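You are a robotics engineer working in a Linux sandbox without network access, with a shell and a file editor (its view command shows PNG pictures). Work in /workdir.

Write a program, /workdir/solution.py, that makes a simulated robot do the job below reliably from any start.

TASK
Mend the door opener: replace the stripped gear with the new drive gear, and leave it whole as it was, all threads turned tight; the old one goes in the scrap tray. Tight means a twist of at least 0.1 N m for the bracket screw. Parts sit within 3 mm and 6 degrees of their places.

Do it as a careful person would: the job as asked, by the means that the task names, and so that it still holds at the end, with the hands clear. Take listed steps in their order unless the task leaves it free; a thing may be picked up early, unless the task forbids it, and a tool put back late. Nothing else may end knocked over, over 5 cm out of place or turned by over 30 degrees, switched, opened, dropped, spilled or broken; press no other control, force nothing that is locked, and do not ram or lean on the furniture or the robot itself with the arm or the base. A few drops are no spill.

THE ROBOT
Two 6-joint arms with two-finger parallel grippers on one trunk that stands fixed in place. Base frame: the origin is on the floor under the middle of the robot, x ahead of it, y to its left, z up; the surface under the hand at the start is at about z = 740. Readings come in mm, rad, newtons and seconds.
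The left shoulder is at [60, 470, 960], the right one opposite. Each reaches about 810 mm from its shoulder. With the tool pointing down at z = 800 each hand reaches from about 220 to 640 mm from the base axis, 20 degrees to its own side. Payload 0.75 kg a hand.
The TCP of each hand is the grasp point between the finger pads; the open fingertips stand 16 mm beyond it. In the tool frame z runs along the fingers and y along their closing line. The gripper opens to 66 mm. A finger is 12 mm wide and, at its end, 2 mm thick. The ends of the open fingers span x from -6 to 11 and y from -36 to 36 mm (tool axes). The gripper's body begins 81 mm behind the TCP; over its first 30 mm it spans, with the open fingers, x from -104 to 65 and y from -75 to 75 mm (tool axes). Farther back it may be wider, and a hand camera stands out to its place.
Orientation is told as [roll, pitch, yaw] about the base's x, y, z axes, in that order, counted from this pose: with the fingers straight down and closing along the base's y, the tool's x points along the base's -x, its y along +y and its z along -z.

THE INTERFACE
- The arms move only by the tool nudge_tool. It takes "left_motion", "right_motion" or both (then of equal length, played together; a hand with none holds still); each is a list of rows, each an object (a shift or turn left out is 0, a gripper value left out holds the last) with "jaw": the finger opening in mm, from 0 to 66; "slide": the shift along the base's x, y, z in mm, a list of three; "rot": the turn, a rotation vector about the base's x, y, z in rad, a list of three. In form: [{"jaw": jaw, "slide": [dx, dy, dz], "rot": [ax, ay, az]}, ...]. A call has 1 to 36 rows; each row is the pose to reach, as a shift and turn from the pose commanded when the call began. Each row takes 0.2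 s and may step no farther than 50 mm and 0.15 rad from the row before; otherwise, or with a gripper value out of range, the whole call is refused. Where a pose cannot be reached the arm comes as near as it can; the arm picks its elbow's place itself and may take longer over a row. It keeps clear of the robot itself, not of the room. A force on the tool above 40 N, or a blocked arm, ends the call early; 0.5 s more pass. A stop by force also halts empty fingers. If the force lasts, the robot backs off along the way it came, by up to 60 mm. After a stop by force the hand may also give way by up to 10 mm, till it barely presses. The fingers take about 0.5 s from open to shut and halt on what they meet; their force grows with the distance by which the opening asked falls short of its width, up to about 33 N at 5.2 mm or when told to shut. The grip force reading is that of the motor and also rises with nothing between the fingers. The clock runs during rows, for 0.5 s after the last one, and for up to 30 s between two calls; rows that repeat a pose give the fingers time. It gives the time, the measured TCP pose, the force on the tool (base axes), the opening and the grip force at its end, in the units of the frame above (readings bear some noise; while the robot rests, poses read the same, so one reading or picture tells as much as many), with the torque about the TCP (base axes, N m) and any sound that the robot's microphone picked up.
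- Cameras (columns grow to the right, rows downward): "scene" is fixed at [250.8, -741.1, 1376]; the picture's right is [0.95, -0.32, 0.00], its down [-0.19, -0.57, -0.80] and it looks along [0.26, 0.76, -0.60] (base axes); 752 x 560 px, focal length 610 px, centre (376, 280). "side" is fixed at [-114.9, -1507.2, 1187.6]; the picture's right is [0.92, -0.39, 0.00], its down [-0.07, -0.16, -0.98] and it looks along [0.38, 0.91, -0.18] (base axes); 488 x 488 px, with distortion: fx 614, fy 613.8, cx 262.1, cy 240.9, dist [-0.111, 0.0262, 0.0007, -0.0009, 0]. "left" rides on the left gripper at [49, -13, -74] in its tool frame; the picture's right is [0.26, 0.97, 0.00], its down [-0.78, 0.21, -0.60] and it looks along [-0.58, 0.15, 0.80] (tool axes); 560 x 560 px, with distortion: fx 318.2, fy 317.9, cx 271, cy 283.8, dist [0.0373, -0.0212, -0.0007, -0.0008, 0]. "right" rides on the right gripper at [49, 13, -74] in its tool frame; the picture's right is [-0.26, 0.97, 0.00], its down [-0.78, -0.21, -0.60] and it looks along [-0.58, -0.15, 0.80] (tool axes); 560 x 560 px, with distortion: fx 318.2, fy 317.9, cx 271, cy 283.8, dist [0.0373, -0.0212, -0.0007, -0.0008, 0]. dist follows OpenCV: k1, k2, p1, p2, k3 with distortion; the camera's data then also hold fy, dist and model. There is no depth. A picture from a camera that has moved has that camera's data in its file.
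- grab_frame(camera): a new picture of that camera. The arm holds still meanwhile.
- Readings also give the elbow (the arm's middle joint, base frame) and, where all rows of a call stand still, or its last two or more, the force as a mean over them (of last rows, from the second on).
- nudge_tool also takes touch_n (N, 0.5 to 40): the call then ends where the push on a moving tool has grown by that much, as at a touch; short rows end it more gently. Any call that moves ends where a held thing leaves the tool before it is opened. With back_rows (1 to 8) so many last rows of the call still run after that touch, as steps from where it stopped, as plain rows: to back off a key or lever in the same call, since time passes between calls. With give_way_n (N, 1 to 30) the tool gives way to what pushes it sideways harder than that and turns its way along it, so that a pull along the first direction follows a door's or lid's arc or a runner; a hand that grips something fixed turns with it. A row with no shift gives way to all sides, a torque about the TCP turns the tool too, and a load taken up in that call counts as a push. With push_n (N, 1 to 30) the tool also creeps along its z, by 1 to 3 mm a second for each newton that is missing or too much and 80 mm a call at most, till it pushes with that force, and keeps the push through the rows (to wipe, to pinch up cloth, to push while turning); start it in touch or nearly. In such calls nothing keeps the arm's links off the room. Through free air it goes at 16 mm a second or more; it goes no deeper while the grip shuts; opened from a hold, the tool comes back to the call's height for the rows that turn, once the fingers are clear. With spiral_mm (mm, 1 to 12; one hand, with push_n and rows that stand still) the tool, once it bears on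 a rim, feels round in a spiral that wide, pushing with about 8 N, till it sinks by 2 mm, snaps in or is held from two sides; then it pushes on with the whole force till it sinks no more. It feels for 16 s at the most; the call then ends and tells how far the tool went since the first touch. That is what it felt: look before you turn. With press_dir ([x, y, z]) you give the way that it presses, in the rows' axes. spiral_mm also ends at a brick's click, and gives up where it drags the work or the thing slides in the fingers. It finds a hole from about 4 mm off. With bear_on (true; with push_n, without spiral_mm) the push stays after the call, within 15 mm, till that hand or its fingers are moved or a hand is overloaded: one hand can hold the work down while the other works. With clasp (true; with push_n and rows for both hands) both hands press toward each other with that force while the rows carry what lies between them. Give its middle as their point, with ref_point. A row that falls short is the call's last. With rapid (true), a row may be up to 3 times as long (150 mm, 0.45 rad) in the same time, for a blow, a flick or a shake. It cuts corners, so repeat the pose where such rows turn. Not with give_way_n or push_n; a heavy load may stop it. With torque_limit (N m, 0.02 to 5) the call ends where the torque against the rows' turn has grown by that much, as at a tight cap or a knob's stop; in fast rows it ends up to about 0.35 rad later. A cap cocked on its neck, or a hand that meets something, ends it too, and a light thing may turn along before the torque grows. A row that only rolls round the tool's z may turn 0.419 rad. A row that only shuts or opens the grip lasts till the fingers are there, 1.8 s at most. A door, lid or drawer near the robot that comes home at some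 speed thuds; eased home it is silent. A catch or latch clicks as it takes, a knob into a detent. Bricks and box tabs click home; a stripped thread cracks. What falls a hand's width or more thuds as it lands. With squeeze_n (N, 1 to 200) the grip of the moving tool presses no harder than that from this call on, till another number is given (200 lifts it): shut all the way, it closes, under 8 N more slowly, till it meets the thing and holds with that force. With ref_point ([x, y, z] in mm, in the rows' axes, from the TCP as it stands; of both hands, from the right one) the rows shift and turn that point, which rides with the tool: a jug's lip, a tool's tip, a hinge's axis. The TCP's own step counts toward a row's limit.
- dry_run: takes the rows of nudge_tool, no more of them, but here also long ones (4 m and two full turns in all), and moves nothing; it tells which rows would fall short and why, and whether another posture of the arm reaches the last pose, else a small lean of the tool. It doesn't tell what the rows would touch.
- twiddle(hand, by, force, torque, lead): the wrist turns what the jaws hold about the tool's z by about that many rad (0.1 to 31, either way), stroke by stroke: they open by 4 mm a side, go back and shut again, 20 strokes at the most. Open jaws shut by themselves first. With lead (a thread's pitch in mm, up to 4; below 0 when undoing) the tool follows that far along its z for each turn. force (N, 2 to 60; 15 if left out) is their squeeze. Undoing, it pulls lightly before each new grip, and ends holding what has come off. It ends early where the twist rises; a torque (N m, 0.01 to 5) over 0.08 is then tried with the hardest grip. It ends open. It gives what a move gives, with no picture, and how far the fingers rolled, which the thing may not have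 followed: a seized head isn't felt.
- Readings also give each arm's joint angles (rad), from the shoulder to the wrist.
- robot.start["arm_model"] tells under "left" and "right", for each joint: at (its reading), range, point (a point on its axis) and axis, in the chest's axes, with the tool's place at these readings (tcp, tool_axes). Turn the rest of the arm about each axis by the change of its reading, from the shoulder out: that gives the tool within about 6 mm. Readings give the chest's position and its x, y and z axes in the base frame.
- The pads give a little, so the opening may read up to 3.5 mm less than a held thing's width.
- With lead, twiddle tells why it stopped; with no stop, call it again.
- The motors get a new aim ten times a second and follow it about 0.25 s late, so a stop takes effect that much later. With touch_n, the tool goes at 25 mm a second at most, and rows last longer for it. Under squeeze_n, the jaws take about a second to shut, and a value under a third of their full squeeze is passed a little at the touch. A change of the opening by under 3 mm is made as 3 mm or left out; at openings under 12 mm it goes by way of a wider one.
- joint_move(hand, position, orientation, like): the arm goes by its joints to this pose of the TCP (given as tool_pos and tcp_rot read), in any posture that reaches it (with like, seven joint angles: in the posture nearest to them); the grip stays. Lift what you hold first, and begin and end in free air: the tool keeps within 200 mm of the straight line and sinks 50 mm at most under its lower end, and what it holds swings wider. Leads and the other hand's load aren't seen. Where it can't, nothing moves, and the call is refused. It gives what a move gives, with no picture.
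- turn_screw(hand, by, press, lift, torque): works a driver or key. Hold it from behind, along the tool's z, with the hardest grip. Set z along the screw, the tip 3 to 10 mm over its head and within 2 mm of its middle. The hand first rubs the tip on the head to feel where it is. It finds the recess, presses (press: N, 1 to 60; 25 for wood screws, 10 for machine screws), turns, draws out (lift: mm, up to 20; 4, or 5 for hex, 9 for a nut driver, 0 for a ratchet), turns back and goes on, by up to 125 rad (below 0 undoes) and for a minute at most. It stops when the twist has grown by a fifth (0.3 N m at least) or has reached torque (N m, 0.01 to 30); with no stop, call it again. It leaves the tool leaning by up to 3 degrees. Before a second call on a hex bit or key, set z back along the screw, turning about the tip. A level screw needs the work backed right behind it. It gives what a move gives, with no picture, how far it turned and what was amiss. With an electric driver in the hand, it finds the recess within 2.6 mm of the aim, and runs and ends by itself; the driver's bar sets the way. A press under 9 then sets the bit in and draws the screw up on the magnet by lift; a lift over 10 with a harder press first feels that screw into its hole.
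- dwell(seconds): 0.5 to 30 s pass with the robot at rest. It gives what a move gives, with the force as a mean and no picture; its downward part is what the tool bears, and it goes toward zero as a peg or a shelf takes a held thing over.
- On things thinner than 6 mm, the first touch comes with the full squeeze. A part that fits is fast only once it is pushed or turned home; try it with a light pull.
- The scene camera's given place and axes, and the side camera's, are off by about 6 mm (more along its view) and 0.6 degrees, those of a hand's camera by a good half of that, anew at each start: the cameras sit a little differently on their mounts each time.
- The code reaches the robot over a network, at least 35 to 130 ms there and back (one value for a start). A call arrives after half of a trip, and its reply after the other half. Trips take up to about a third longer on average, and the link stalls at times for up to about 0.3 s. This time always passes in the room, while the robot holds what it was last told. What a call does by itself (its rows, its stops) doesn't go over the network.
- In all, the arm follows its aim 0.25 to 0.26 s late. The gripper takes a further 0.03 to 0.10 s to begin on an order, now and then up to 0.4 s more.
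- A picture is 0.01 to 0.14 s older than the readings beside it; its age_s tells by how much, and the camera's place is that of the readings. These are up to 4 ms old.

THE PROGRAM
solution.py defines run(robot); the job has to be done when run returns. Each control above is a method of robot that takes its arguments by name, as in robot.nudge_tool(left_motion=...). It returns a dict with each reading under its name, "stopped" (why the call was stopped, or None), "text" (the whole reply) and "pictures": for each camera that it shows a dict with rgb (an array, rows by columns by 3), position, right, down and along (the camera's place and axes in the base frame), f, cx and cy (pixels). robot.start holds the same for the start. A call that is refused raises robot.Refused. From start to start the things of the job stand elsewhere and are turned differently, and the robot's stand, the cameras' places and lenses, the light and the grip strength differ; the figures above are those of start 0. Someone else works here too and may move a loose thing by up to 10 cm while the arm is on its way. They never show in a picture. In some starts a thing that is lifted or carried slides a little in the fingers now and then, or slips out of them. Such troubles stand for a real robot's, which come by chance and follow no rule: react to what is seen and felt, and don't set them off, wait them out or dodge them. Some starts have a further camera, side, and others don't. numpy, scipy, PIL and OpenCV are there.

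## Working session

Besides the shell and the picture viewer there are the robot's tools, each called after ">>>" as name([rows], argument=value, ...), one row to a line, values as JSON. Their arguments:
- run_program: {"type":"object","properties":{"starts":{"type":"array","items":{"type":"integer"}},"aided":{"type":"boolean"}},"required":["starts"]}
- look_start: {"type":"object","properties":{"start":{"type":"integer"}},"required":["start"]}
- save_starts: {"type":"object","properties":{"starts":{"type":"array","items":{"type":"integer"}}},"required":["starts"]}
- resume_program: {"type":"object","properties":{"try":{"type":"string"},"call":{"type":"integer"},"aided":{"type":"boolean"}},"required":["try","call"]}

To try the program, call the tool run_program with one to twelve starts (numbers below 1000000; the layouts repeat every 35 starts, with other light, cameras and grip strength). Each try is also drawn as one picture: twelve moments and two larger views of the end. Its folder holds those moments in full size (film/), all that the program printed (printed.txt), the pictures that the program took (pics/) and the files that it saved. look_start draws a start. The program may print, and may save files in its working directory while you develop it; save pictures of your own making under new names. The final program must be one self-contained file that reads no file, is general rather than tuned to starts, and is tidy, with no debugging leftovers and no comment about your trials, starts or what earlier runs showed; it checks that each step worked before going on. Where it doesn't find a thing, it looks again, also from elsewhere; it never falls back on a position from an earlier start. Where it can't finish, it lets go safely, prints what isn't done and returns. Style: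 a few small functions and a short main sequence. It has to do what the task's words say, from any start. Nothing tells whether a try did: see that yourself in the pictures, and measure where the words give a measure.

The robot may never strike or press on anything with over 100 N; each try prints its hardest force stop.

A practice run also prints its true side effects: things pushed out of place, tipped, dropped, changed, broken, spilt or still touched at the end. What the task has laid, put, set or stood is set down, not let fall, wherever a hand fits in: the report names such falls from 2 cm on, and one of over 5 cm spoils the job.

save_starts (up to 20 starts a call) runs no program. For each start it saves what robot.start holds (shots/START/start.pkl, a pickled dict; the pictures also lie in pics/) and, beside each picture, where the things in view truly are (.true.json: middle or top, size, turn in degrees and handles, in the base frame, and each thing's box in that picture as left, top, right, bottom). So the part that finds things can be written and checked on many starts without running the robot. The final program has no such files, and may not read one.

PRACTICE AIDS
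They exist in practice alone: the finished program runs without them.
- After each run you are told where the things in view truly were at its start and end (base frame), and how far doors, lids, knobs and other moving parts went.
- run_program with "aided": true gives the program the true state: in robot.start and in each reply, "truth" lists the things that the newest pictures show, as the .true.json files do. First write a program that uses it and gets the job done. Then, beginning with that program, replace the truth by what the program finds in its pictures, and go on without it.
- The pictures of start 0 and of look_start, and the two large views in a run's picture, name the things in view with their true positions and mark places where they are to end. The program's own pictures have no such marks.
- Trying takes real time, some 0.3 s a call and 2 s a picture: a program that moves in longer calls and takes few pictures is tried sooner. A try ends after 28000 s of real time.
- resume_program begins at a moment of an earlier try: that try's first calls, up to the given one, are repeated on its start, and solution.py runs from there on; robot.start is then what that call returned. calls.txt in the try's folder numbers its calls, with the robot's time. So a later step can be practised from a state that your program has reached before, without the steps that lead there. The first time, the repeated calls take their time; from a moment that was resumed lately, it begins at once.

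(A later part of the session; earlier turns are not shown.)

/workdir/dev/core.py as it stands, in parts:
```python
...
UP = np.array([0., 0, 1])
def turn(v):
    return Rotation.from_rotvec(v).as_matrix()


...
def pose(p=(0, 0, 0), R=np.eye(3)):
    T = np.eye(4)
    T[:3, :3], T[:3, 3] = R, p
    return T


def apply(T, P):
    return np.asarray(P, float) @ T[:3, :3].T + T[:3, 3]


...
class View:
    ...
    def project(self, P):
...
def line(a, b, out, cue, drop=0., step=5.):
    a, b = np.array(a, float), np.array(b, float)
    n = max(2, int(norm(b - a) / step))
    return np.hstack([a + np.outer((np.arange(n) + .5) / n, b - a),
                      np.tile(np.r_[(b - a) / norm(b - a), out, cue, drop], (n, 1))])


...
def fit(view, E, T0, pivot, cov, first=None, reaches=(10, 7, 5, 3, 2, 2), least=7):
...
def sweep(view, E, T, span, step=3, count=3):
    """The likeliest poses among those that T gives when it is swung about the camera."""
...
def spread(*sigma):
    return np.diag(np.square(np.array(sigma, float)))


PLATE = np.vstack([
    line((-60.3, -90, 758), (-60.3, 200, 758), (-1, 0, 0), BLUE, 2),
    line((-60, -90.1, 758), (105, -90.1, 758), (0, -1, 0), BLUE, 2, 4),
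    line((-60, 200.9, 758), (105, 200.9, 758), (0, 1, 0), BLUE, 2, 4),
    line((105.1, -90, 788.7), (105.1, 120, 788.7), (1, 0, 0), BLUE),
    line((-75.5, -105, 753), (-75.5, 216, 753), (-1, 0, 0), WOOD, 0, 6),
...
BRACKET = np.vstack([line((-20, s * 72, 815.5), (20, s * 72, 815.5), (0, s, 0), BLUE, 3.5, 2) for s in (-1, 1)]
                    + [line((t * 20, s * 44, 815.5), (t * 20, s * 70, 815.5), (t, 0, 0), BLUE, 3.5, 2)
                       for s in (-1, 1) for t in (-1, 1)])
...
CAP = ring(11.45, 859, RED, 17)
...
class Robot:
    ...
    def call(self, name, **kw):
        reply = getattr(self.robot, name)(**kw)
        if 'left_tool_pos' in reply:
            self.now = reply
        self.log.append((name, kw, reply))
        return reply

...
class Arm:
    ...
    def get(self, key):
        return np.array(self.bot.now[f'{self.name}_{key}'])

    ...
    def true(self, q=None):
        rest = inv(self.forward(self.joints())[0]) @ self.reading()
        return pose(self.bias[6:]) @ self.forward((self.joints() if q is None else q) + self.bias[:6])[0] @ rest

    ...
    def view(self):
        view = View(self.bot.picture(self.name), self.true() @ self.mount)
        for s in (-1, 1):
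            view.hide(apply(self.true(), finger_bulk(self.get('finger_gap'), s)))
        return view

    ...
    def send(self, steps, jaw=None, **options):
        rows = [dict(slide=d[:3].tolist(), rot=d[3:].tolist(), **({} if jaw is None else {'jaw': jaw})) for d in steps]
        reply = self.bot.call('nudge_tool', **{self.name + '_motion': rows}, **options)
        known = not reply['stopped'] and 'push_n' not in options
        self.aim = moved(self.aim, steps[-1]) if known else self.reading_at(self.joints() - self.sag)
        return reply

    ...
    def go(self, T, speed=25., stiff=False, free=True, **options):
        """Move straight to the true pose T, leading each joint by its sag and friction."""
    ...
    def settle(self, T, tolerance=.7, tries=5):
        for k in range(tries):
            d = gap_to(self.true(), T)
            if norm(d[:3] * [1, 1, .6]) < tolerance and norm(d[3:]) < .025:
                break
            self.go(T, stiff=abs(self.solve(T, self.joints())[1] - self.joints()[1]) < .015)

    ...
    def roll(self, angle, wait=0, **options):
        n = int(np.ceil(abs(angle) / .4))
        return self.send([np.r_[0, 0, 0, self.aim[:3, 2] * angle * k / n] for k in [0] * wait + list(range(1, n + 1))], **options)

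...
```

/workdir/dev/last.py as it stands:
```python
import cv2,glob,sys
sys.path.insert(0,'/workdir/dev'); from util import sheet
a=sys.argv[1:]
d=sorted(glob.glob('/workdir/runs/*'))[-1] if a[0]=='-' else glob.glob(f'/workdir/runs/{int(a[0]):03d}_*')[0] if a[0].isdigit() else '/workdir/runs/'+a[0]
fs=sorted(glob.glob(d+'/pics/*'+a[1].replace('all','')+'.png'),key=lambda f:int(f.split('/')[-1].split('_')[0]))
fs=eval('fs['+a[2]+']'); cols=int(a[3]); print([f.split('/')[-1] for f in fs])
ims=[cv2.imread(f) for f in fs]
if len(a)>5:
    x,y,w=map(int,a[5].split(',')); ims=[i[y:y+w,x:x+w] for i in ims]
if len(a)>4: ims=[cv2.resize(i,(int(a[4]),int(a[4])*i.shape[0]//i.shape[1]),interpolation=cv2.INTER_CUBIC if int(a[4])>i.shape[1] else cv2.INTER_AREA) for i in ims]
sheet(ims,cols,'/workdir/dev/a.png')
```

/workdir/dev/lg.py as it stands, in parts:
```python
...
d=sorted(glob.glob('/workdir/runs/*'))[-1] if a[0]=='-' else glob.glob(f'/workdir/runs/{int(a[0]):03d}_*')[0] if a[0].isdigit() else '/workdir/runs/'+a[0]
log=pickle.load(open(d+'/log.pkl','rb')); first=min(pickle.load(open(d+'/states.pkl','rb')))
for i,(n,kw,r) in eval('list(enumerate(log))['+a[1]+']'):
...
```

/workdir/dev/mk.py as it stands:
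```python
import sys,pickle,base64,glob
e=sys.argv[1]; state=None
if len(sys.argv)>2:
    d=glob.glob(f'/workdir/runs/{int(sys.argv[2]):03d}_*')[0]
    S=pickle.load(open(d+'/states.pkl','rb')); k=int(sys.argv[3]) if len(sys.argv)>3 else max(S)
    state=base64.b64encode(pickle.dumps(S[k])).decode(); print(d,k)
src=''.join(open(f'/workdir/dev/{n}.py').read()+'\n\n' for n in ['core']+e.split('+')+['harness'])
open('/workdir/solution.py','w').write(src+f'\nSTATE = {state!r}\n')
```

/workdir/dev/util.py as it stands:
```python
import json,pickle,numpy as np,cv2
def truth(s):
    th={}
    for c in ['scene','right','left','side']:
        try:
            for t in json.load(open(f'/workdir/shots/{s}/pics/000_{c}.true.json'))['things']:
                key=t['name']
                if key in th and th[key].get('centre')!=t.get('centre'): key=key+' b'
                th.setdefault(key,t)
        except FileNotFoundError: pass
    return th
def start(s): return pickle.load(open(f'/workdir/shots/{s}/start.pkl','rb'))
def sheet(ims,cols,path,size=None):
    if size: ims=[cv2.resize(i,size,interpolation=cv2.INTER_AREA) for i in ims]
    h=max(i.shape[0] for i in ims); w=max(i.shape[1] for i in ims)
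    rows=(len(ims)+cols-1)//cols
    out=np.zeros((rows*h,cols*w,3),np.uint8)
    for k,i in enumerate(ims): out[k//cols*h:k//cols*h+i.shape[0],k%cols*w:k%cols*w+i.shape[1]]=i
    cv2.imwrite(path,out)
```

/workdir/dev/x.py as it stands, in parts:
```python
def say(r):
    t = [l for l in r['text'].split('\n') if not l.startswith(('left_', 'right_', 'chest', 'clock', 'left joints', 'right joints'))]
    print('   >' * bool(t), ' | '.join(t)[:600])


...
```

>>> resume_program(try="030_start5", call=264, aided=true)

```text
start 5: the program ran to its end; ended at 497 s after 25 calls; force stops 0; side effects: opn worn is still touched; picture: runs/031_start5/film.png
truly, at the start (base frame, mm): new drive gear middle [399.0, 272.0, 755.0], turned -113.0 degrees; bearing bracket middle [400.0, -40.0, 818.0], turned -90.0 degrees; chain sprocket middle [400.0, -40.0, 833.0], turned -90.0 degrees; bracket screw middle [400.0, 18.0, 811.0], turned -90.0 degrees; bracket screw middle [400.0, -98.0, 811.0], turned -90.0 degrees; shaft cap middle [400.0, -40.0, 851.0], turned -90.0 degrees; stripped gear middle [400.0, -40.0, 789.0], turned -90.0 degrees; scrap tray inside top [538.0, -281.0, 744.0], turned -7.0 degrees; cross screwdriver middle [424.0, -335.0, 848.0], turned -105.0 degrees; screw block middle [418.0, -272.0, 775.0], turned -87.0 degrees; scrap tray middle [538.0, -281.0, 754.0], turned -97.0 degrees
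truly, at the end (base frame, mm): new drive gear middle [399.0, 272.0, 755.0], turned -113.0 degrees; bearing bracket middle [314.0, -200.0, 763.0], turned -89.0 degrees; chain sprocket middle [312.0, -200.0, 748.0], turned -93.0 degrees; bracket screw middle [314.0, -141.0, 756.0], turned -135.0 degrees; bracket screw middle [315.0, -258.0, 756.0], turned 116.0 degrees; shaft cap middle [305.0, -61.0, 748.0], turned -91.0 degrees; stripped gear middle [401.0, -39.0, 882.0], turned -91.0 degrees; scrap tray inside top [538.0, -281.0, 744.0], turned -7.0 degrees; screw block middle [418.0, -272.0, 775.0], turned -87.0 degrees; cross screwdriver middle [424.0, -335.0, 848.0], turned -105.0 degrees; scrap tray middle [538.0, -281.0, 754.0], turned -97.0 degrees; leaflet middle [774.0, -42.0, 873.0], turned -91.0 degrees
  locate right d [ 0.47  0.   -0.01] [-0.   -0.1   0.05] good 0.81 sd [0.25 0.25 0.3 ]
  locate right d [ 0.01 -0.16 -0.32] [-0.02  0.03 -0.01] good 0.78 sd [0.21 0.22 0.25]
 t 477.9 true [400.64 -39.23 811.85] tilt [-0.14  0.16] F [0.2 1.1 2.3] M [-0.21  0.05  0.03] gap 49.8 0.1 stop None
 t 479.0 true [400.13 -39.33 808.56] tilt [-0.14  0.16] F [0.2 1.6 1.7] M [-0.2   0.08  0.02] gap 49.8 0.1 stop None
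 t 480.0 true [400.52 -39.56 803.55] tilt [-0.17  0.12] F [-0.9 -0.9  5. ] M [-0.24  0.05  0.03] gap 49.8 0.0 stop None
 t 481.1 true [400.91 -39.26 803.52] tilt [-0.14  0.16] F [-1.9 -2.2  9.7] M [-0.29  0.1   0.02] gap 49.8 0.0 stop None
 t 487.6 true [399.1  -40.75 808.11] tilt [-0.7  -0.77] F [-3.  -4.5  0.8] M [ 0.21 -0.09  0.  ] gap 28.3 26.4 stop None
 
 t 490.1 true [399.02 -40.91 828.06] tilt [-0.29 -0.22] F [ 7.3 10.1 -3.1] M [-0.24  0.08  0.03] gap 28.3 25.8 stop None
   * [('stripped gea', [401.0, -40.0, 809.0], -91.0, 1)]
 
 t 493.1 true [398.58 -41.39 854.55] tilt [-0.37 -0.31] F [ 1.8  3.  -3.4] M [ 0.13 -0.12  0.  ] gap 28.3 26.2 stop None
   * [('stripped gea', [400.0, -40.0, 836.0], -91.0, 1)]
 
 t 496.8 true [399.38 -40.37 900.74] tilt [-0.48 -0.44] F [ 2.6  1.7 -4.1] M [ 0.15 -0.18  0.06] gap 28.3 26.3 stop None
   * [('stripped gea', [401.0, -39.0, 882.0], -91.0, 0)]
## call 289 gear up
## call 289 end
```

```bash
cd /workdir/dev; python3 last.py - all -8:-1 4 400
```

```text
['316_right.png', '319_right.png', '321_right.png', '331_right.png', '333_right.png', '335_right.png', '337_right.png']
```

View /workdir/dev/a.png

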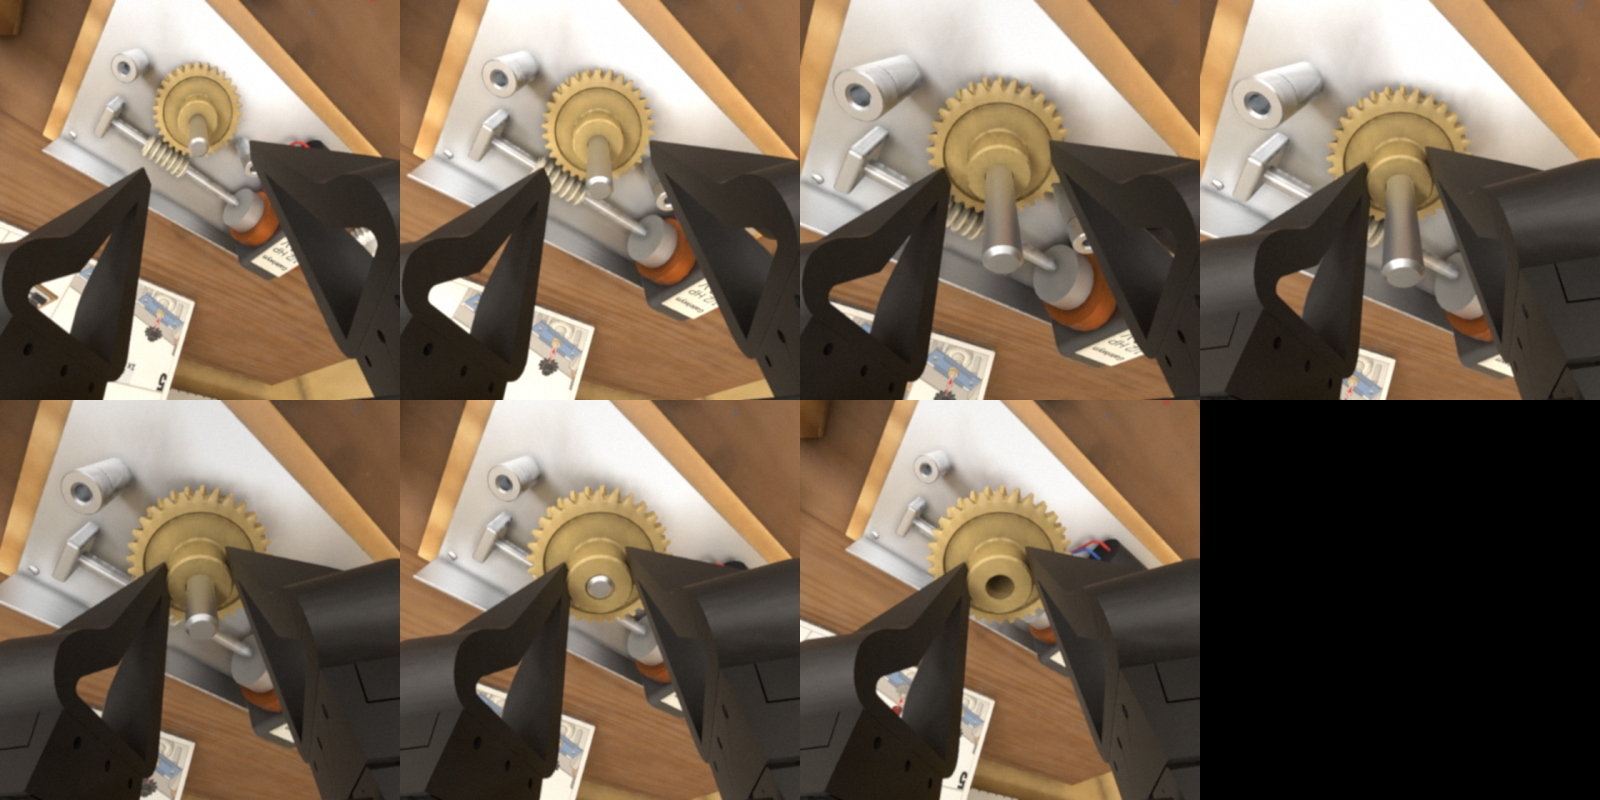

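```bash
cd /workdir/dev; cat > e21.py <<'E'
def main(bot, L, R):
    c = np.array([400., -40, 0]); W = pose(c); E = np.vstack([PLATE])
    G = inv(R.true()) @ pose([401, -39.3, 867])
    def at(d, z, yaw=0): return pose(c + [*d, z], turn(UP * yaw)) @ inv(G)
    def show(tag):
        t = [t for t in bot.call('grab_frame', camera='scene')['truth'] if t['name'] == 'stripped gear']
        print(tag, (R.true() @ G)[:3, 3] - c, 'F', R.get('ft_force'), [(t['centre'], t['yaw'], t['tilt']) for t in t], bot.now['stopped'])
    for d, yaw in (((0, 0), 0), ((1.5, 0), .05), ((0, 2.5), .1), ((-3.5, 0), .15)):
        R.go(at(d, 860, yaw), speed=8); R.settle(at(d, 857, yaw)); show(('over', d))
        R.go(at(d, 842, yaw), speed=4, free=False); show('in')
        if (R.true() @ G)[2, 3] < 848:
            R.go(at((0, 0), 770, yaw), speed=6, free=False); show('down')
            R.go(at((0, 0), 865, yaw), speed=8, free=False)
        else:
            r = R.send([np.zeros(6)] * 2, push_n=6, spiral_mm=6); say(r); show('spiral')
            R.go(at((0, 0), 865, yaw), speed=8, free=False)
E
python3 mk.py x+e21 31 289
```

```text
/workdir/runs/031_start5 289
```

>>> resume_program(try="031_start5", call=289, aided=true)

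```text
start 5: the program ran to its end; ended at 552 s after 37 calls; force stops 0; side effects: opn worn is still touched; picture: runs/032_start5/film.png
truly, at the start (base frame, mm): new drive gear middle [399.0, 272.0, 755.0], turned -113.0 degrees; bearing bracket middle [400.0, -40.0, 818.0], turned -90.0 degrees; chain sprocket middle [400.0, -40.0, 833.0], turned -90.0 degrees; bracket screw middle [400.0, 18.0, 811.0], turned -90.0 degrees; bracket screw middle [400.0, -98.0, 811.0], turned -90.0 degrees; shaft cap middle [400.0, -40.0, 851.0], turned -90.0 degrees; stripped gear middle [400.0, -40.0, 789.0], turned -90.0 degrees; scrap tray inside top [538.0, -281.0, 744.0], turned -7.0 degrees; cross screwdriver middle [424.0, -335.0, 848.0], turned -105.0 degrees; screw block middle [418.0, -272.0, 775.0], turned -87.0 degrees; scrap tray middle [538.0, -281.0, 754.0], turned -97.0 degrees
truly, at the end (base frame, mm): new drive gear middle [399.0, 272.0, 755.0], turned -113.0 degrees; bearing bracket middle [314.0, -200.0, 763.0], turned -89.0 degrees; chain sprocket middle [312.0, -200.0, 748.0], turned -93.0 degrees; bracket screw middle [314.0, -141.0, 756.0], turned -135.0 degrees; bracket screw middle [315.0, -258.0, 756.0], turned 116.0 degrees; shaft cap middle [305.0, -61.0, 748.0], turned -91.0 degrees; stripped gear middle [399.0, -41.0, 880.0], turned -80.0 degrees; scrap tray inside top [538.0, -281.0, 744.0], turned -7.0 degrees; screw block middle [418.0, -272.0, 775.0], turned -87.0 degrees; cross screwdriver middle [424.0, -335.0, 848.0], turned -105.0 degrees; scrap tray middle [538.0, -281.0, 754.0], turned -97.0 degrees; leaflet middle [774.0, -42.0, 873.0], turned -91.0 degrees
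('over', (0, 0)) [  0.2   -0.1  856.88] F [3.  3.  0.4] [([400.0, -40.0, 872.0], -91.0, 0)] None
in [  0.04  -0.09 841.46] F [-1.  -1.3  2.7] [([400.0, -40.0, 857.0], -91.0, 0)] None
down [  0.14   0.11 773.36] F [-1.  -1.   8.5] [([400.0, -40.0, 789.0], -91.0, 0)] None
('over', (1.5, 0)) [  1.68  -0.11 857.15] F [ 0.2  0.1 -1. ] [([401.0, -40.0, 873.0], -88.0, 0)] None
in [  0.38  -0.49 839.18] F [-4.1 -3.7  0.9] [([400.0, -41.0, 855.0], -87.0, 0)] None
down [  1.28   0.43 773.35] F [ 2.1  3.9 12.3] [([401.0, -40.0, 789.0], -87.0, 0)] None
('over', (0, 2.5)) [  0.25   2.29 857.41] F [1.8 0.7 0. ] [([400.0, -38.0, 873.0], -84.0, 0)] None
in [  0.49   1.25 839.87] F [-5.  -6.5  0.4] [([400.0, -39.0, 855.0], -83.0, 4)] None
down [  0.6    1.04 773.68] F [-0.6 -0.2 10. ] [([400.0, -40.0, 789.0], -83.0, 2)] None
('over', (-3.5, 0)) [ -4.1   -1.01 857.03] F [-2.7 -3.1 -0.7] [([395.0, -42.0, 872.0], -80.0, 2)] None
in [  0.11   0.71 844.39] F [2.7 1.9 3.2] [([400.0, -40.0, 860.0], -80.0, 1)] None
down [  0.73   0.68 773.52] F [-2.5 -2.9  8.6] [([400.0, -40.0, 789.0], -80.0, 1)] None
## call 326 end
```

```bash
cd /workdir/dev; cat > e22.py <<'E'
def main(bot, L, R):
    c = np.array([400., -40, 0]); W = pose(c); E = np.vstack([PLATE])
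    G = inv(R.true()) @ pose([398.3, -42.6, 866.7], turn(UP * .015))
    def at(d, z, yaw=0): return pose(c + [*d, z], turn(UP * np.radians(yaw))) @ inv(G)
    def show(tag):
        t = [t for t in bot.call('grab_frame', camera='right')['truth'] if 'bracket' in t['name']]
        T = R.true() @ G
        print(tag, T[:3, 3] - c, '%.1f' % np.degrees(np.arctan2(T[1, 0], T[0, 0])), 'F', R.get('ft_force'), [(t['centre'], t['yaw'], t['tilt']) for t in t], bot.now['stopped'])
    for d, yaw in (((0, 0), 0), ((1.5, 0), 1.5), ((0, 2.5), -3), ((-3., 0), 5)):
        R.go(at(d, 860, yaw), speed=8); R.settle(at(d, 857, yaw)); show(('over', d, yaw))
        R.go(at(d, 830, yaw), speed=4, free=False); show('in')
        if (R.true() @ G)[2, 3] < 848:
            R.go(at((0, 0), 809, yaw), speed=3, free=False); show('down')
            if yaw:
                R.roll(np.radians(yaw) * 2, wait=1); show('swing')
        R.go(at((0, 0), 875, yaw), speed=8, free=False)
E
python3 mk.py x+e22 29 252
```

```text
/workdir/runs/029_start5 252
```

>>> resume_program(try="029_start5", call=252, aided=true)

```text
start 5: the program ran to its end; ended at 511 s after 48 calls; force stops 0; side effects: opn bridge is still touched; picture: runs/033_start5/film.png
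truly, at the start (base frame, mm): new drive gear middle [399.0, 272.0, 755.0], turned -113.0 degrees; bearing bracket middle [400.0, -40.0, 818.0], turned -90.0 degrees; chain sprocket middle [400.0, -40.0, 833.0], turned -90.0 degrees; bracket screw middle [400.0, 18.0, 811.0], turned -90.0 degrees; bracket screw middle [400.0, -98.0, 811.0], turned -90.0 degrees; shaft cap middle [400.0, -40.0, 851.0], turned -90.0 degrees; stripped gear middle [400.0, -40.0, 789.0], turned -90.0 degrees; scrap tray inside top [538.0, -281.0, 744.0], turned -7.0 degrees; cross screwdriver middle [424.0, -335.0, 848.0], turned -105.0 degrees; screw block middle [418.0, -272.0, 775.0], turned -87.0 degrees; scrap tray middle [538.0, -281.0, 754.0], turned -97.0 degrees
truly, at the end (base frame, mm): new drive gear middle [399.0, 272.0, 755.0], turned -113.0 degrees; bearing bracket middle [399.0, -41.0, 876.0], turned -86.0 degrees; chain sprocket middle [312.0, -200.0, 748.0], turned -93.0 degrees; bracket screw middle [394.0, 17.0, 868.0], turned -145.0 degrees; bracket screw middle [409.0, -98.0, 876.0], turned 101.0 degrees; shaft cap middle [305.0, -61.0, 748.0], turned -91.0 degrees; stripped gear middle [400.0, -40.0, 789.0], turned -90.0 degrees; scrap tray inside top [538.0, -281.0, 744.0], turned -7.0 degrees; screw block middle [418.0, -272.0, 775.0], turned -87.0 degrees; cross screwdriver middle [424.0, -335.0, 848.0], turned -105.0 degrees; scrap tray middle [538.0, -281.0, 754.0], turned -97.0 degrees; leaflet middle [774.0, -42.0, 873.0], turned -91.0 degrees
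0) [  0.34   0.37 858.82] -0.1 F [-2.4 -3.  -0.9] [([400.0, -40.0, 866.0], -90.0, 1), ([401.0, 19.0, 857.0], -136.0, 1), ([399.0, -98.0, 859.0], 115.0, 1)] None
in [ -0.13   0.3  828.35] -0.1 F [-2.4 -3.9 -0.5] [([400.0, -40.0, 835.0], -90.0, 1), ([401.0, 18.0, 826.0], -136.0, 1), ([399.0, -98.0, 829.0], 115.0, 1)] None
down [  0.55   1.23 811.24] -0.1 F [2.6 1.8 9.3] [([400.0, -39.0, 819.0], -91.0, 0), ([400.0, 18.0, 817.0], -136.0, 0), ([400.0, -98.0, 817.0], 115.0, 0)] None
('over', (1.5, 0), 1.5) [  0.69   0.52 856.98] 1.6 F [-0.4 -0.7 -3.7] [([401.0, -40.0, 862.0], -89.0, 5), ([399.0, 18.0, 850.0], -134.0, 5), ([402.0, -98.0, 860.0], 116.0, 5)] None
in [  0.49   0.51 830.47] 1.7 F [-3.  -1.5  2.2] [([400.0, -40.0, 836.0], -89.0, 5), ([399.0, 18.0, 823.0], -134.0, 5), ([402.0, -98.0, 833.0], 116.0, 5)] None
down [  0.71   0.47 812.76] 1.7 F [-3.7 -5.2  4.6] [([401.0, -40.0, 819.0], -89.0, 0), ([400.0, 18.0, 817.0], -138.0, 0), ([400.0, -98.0, 817.0], 114.0, 0)] None
swing [  0.87   0.79 812.65] 0.3 F [-0.2  0.3  8.6] [([400.0, -40.0, 819.0], -91.0, 0), ([400.0, 18.0, 817.0], -138.0, 0), ([400.0, -98.0, 817.0], 114.0, 0)] None
('over', (0, 2.5), -3) [  0.36   2.36 857.64] -3.2 F [ 3.7  6.4 -1.5] [([400.0, -37.0, 860.0], -94.0, 0), ([405.0, 21.0, 852.0], -141.0, 0), ([397.0, -95.0, 852.0], 110.0, 0)] None
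in [  0.61   0.23 830.84] -3.2 F [-1.6 -2.5  2.2] [([400.0, -40.0, 834.0], -94.0, 6), ([404.0, 17.0, 821.0], -141.0, 3), ([397.0, -98.0, 832.0], 110.0, 6)] None
down [  0.9    0.82 814.8 ] -3.1 F [ 1.6  3.1 11.5] [([400.0, -40.0, 819.0], -94.0, 0), ([404.0, 17.0, 821.0], -141.0, 0), ([402.0, -97.0, 819.0], 91.0, 67)] None
swing [  0.72   1.17 814.59] 1.2 F [ 0.9  2.4 10.7] [([400.0, -39.0, 819.0], -90.0, 0), ([397.0, 19.0, 818.0], -138.0, 37), ([405.0, -97.0, 819.0], 96.0, 66)] None
('over', (-3.0, 0), 5) [ -2.94  -0.07 857.55] 4.9 F [ 4.2  6.1 -2.2] [([397.0, -40.0, 861.0], -86.0, 0), ([392.0, 17.0, 853.0], -143.0, 0), ([406.0, -98.0, 862.0], 100.0, 66)] None
in [  0.04   0.17 831.99] 4.8 F [2.6 2.  1.1] [([400.0, -41.0, 836.0], -86.0, 0), ([395.0, 17.0, 828.0], -143.0, 0), ([408.0, -98.0, 836.0], 100.0, 66)] None
down [  0.46   0.34 814.68] 4.8 F [-3.6 -3.9  7.7] [([400.0, -40.0, 819.0], -86.0, 0), ([395.0, 17.0, 821.0], -143.0, 0), ([409.0, -98.0, 819.0], 100.0, 66)] None
swing [  0.     0.87 814.4 ] -2.4 F [-6.1 -8.9  6.2] [([400.0, -39.0, 819.0], -93.0, 0), ([404.0, 19.0, 817.0], -139.0, 31), ([401.0, -98.0, 819.0], 93.0, 66)] None
## call 300 end
```

```bash
cd /workdir/dev; python3 - <<'E'
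import cv2
from util import *
ims=[cv2.imread(f'/workdir/shots/{s}/pics/000_scene.png') for s in range(35)]
sheet(ims[:30],6,'a.png',(282,210))
for s in range(0,35,3):
    p=start(s)['pictures']['scene']; print(s,np.round(p['position']),np.round(p['along'],2),round(p['f']))
E
```

```text
0 [ 251. -741. 1376.] [ 0.26  0.76 -0.6 ] 610
3 [ 738. -519. 1480.] [-0.33  0.64 -0.7 ] 591
6 [  65.  758. 1406.] [ 0.51 -0.68 -0.53] 769
9 [ 738.  394. 1525.] [-0.46 -0.44 -0.77] 694
12 [ 613.  602. 1433.] [-0.19 -0.7  -0.69] 669
15 [  17. -431. 1511.] [ 0.5   0.57 -0.65] 758
18 [ 187.  663. 1407.] [ 0.36 -0.7  -0.61] 677
21 [ 720. -514. 1520.] [-0.34  0.59 -0.74] 643
24 [ 100. -704. 1364.] [ 0.4   0.69 -0.61] 769
27 [ 620. -673. 1488.] [-0.25  0.68 -0.68] 679
30 [ 117.  519. 1456.] [ 0.38 -0.68 -0.63] 761
33 [ 143.  630. 1560.] [ 0.39 -0.6  -0.69] 769
```

View /workdir/dev/a.png

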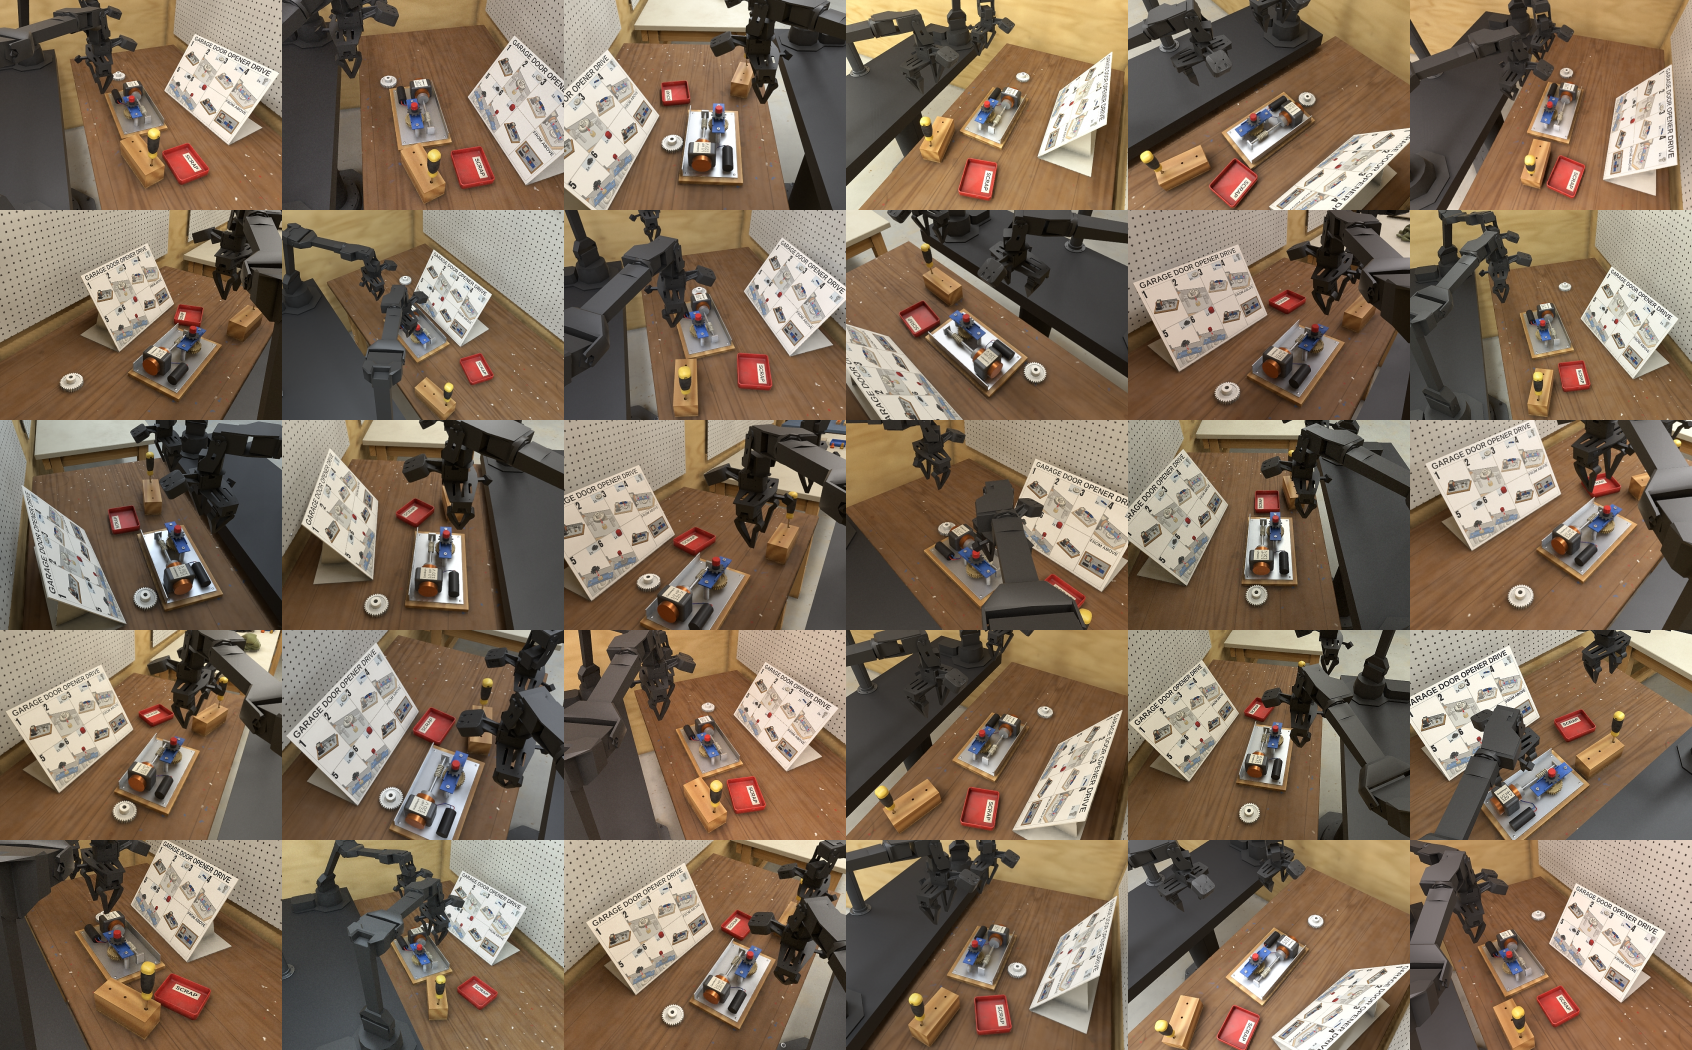

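```bash
cd /workdir/dev; cp core.py core_old.py; cat > tool.py <<'E'
import pickle,glob,cv2,numpy as np
from core import *
from util import sheet
class B: pass
def rundir(r): return glob.glob(f'/workdir/runs/{r:03d}_*')[0] if isinstance(r,int) else '/workdir/runs/'+r
def views(r,cams=('left','right')):
    d=rundir(r); log=pickle.load(open(d+'/log.pkl','rb')); S=pickle.load(open(d+'/states.pkl','rb')); first=min(S); out={}
    for i,(n,kw,rep) in enumerate(log):
        if n=='grab_frame' and kw['camera'] in cams:
            st=S[i+first]; b=B(); b.now=st['now']; a=Arm.__new__(Arm); a.__dict__.update(st['arms'][kw['camera']=='right']); a.bot=b
            v=View(rep['pictures'][kw['camera']],a.true()@a.mount); v.truth={t['name']:t for t in rep.get('truth',[])}; v.tool=a.true(); v.gap=a.get('finger_gap'); out[i+first]=v
    return out
def top(v,c,z,half,px=500,step=10):
    g=np.linspace(-half,half,px); X,Y=np.meshgrid(g,-g); P=np.stack([X+c[0],Y+c[1],0*X+z],-1); u=v.project(P).astype(np.float32)
    im=cv2.remap(v.rgb,u[...,0],u[...,1],cv2.INTER_CUBIC).clip(0,255).astype(np.uint8)[...,::-1].copy()
    for a in np.arange(-(half//step)*step,half,step):
        for b in np.arange(-(half//step)*step,half,step):
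            cv2.circle(im,(int((a+half)/2/half*(px-1)+.5),int((b+half)/2/half*(px-1)+.5)),2 if a==0 or b==0 else 1,(0,255,0),-1)
    cv2.putText(im,f'z{z} step{step}',(3,14),0,.5,(255,0,255),1); return im
E
python3 - <<'E'
import sys; sys.path.insert(0,'/workdir/dev')
from tool import *
a=views(31); print(list(a)); b=views(28); print(list(b)); c=views(23); print(list(c))
k=list(a); kb=list(b); kc=list(c)
ims=[top(a[k[1]],(400,-40),787,42,400),top(a[k[-1]],(401,-39),897,25,400,5),top(a[k[2]],(400,-98),812,15,400,5),top(a[k[1]],(400,-40),853,15,400,5),
     top(b[kb[0]],(400,-40),831,30,400,5),top(b[kb[0]],(400,-40),842,30,400,5),top(b[kb[1]],(312,-200),746,30,400,5),top(c[kc[0]],(418,-272),810,100,400,20)]
sheet(ims,4,'/workdir/dev/a.png')
E
```

```text
[268, 270, 272, 282, 284, 286, 288]
[140, 150, 154, 155, 158, 170]
[255, 266, 274, 278]
```

View /workdir/dev/a.png

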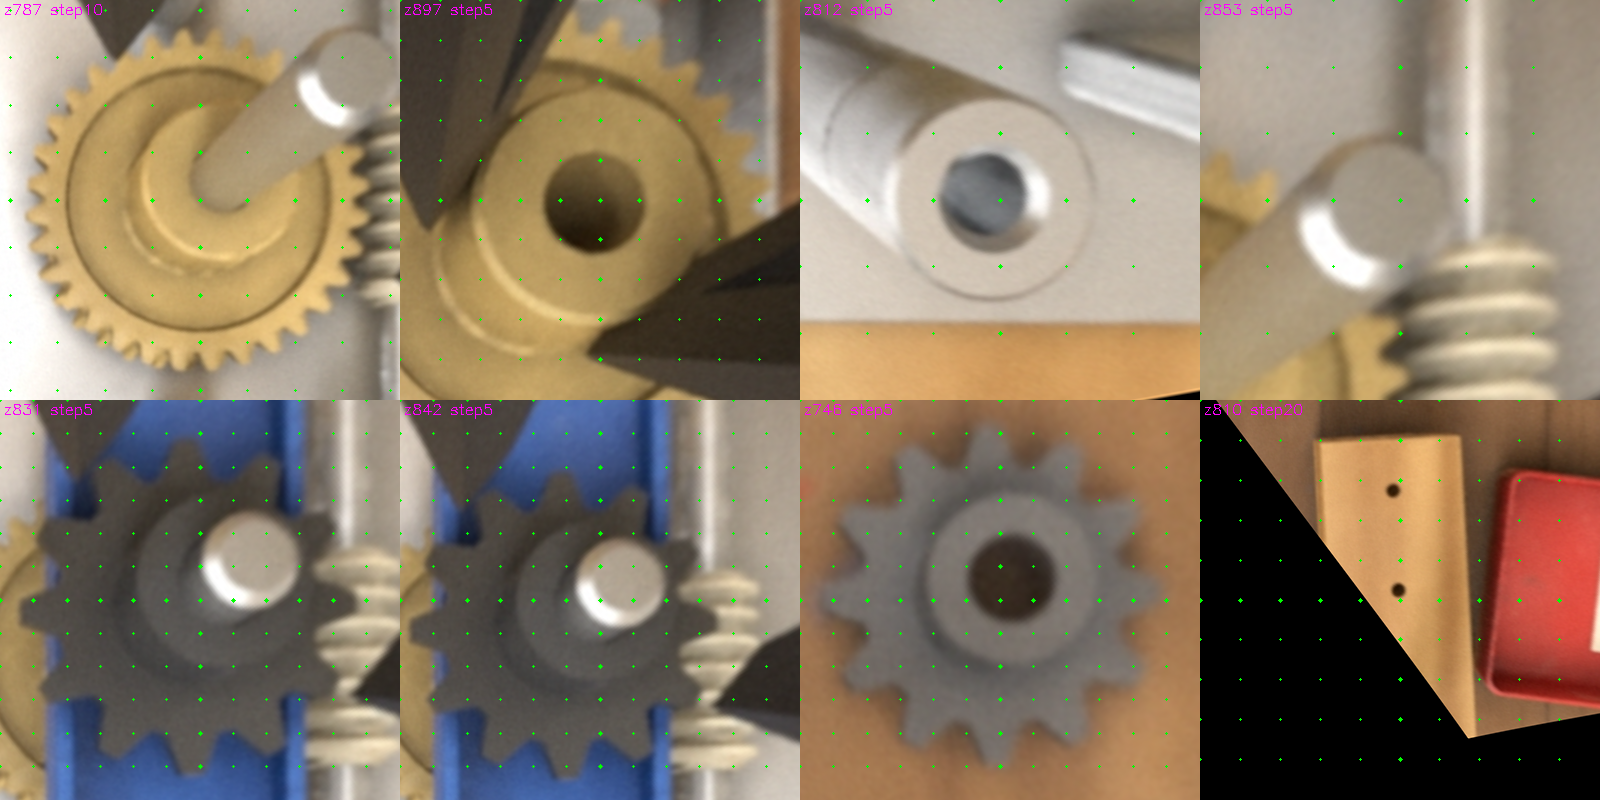

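```bash
cd /workdir/dev; python3 - <<'E'
from tool import *
from util import start,truth
def wire(v,im,T,x0,x1,y0,y1,z0,z1,f,col=(0,255,0),o=(0,0)):
    P=np.array([[x,y,z] for x in (x0,x1) for y in (y0,y1) for z in (z0,z1)],float); u=(v.project(apply(T,P))-o+.5)*f
    for i in range(8):
        for b in (1,2,4):
            if not i&b: cv2.line(im,tuple(u[i].astype(int)),tuple(u[i|b].astype(int)),col,1,cv2.LINE_AA)
ims=[]
for s,cam in ((12,'scene'),(14,'scene'),(9,'scene'),(4,'scene'),(24,'scene'),(28,'scene')):
    v=View(start(s)['pictures'][cam]); c=truth(s)['shaft cap']['centre']; W=pose([c[0],c[1],0])
    E=np.vstack([PLATE,BRACKET,CAP]); T,g,_=max((fit(v,E,W,v.T[:3,3],spread(6,6,6,.01,.01,.01),T) for T in sweep(v,E,W,15,2)),key=lambda f:f[1]); print(s,g)
    o=np.maximum((v.project(apply(T,[20,100,790]))-110).astype(int),0); im=np.zeros((220,220,3),np.uint8); cr=v.rgb[o[1]:o[1]+220,o[0]:o[0]+220,::-1]; im[:cr.shape[0],:cr.shape[1]]=cr
    im=cv2.resize(im,None,fx=2.4,fy=2.4,interpolation=cv2.INTER_CUBIC)
    wire(v,im,T,0,85,125,175,758,835,2.4,o=o); wire(v,im,T,-55,-22,105,185,758,795,2.4,(255,0,255),o); ims.append(im)
sheet(ims,3,'a.png')
E
```

```text
12 0.8834443284623282
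14 0.8707504147125532
9 0.9137215007273596
4 0.9062354347080807
24 0.7907981467476384
28 0.9114697412000191
```

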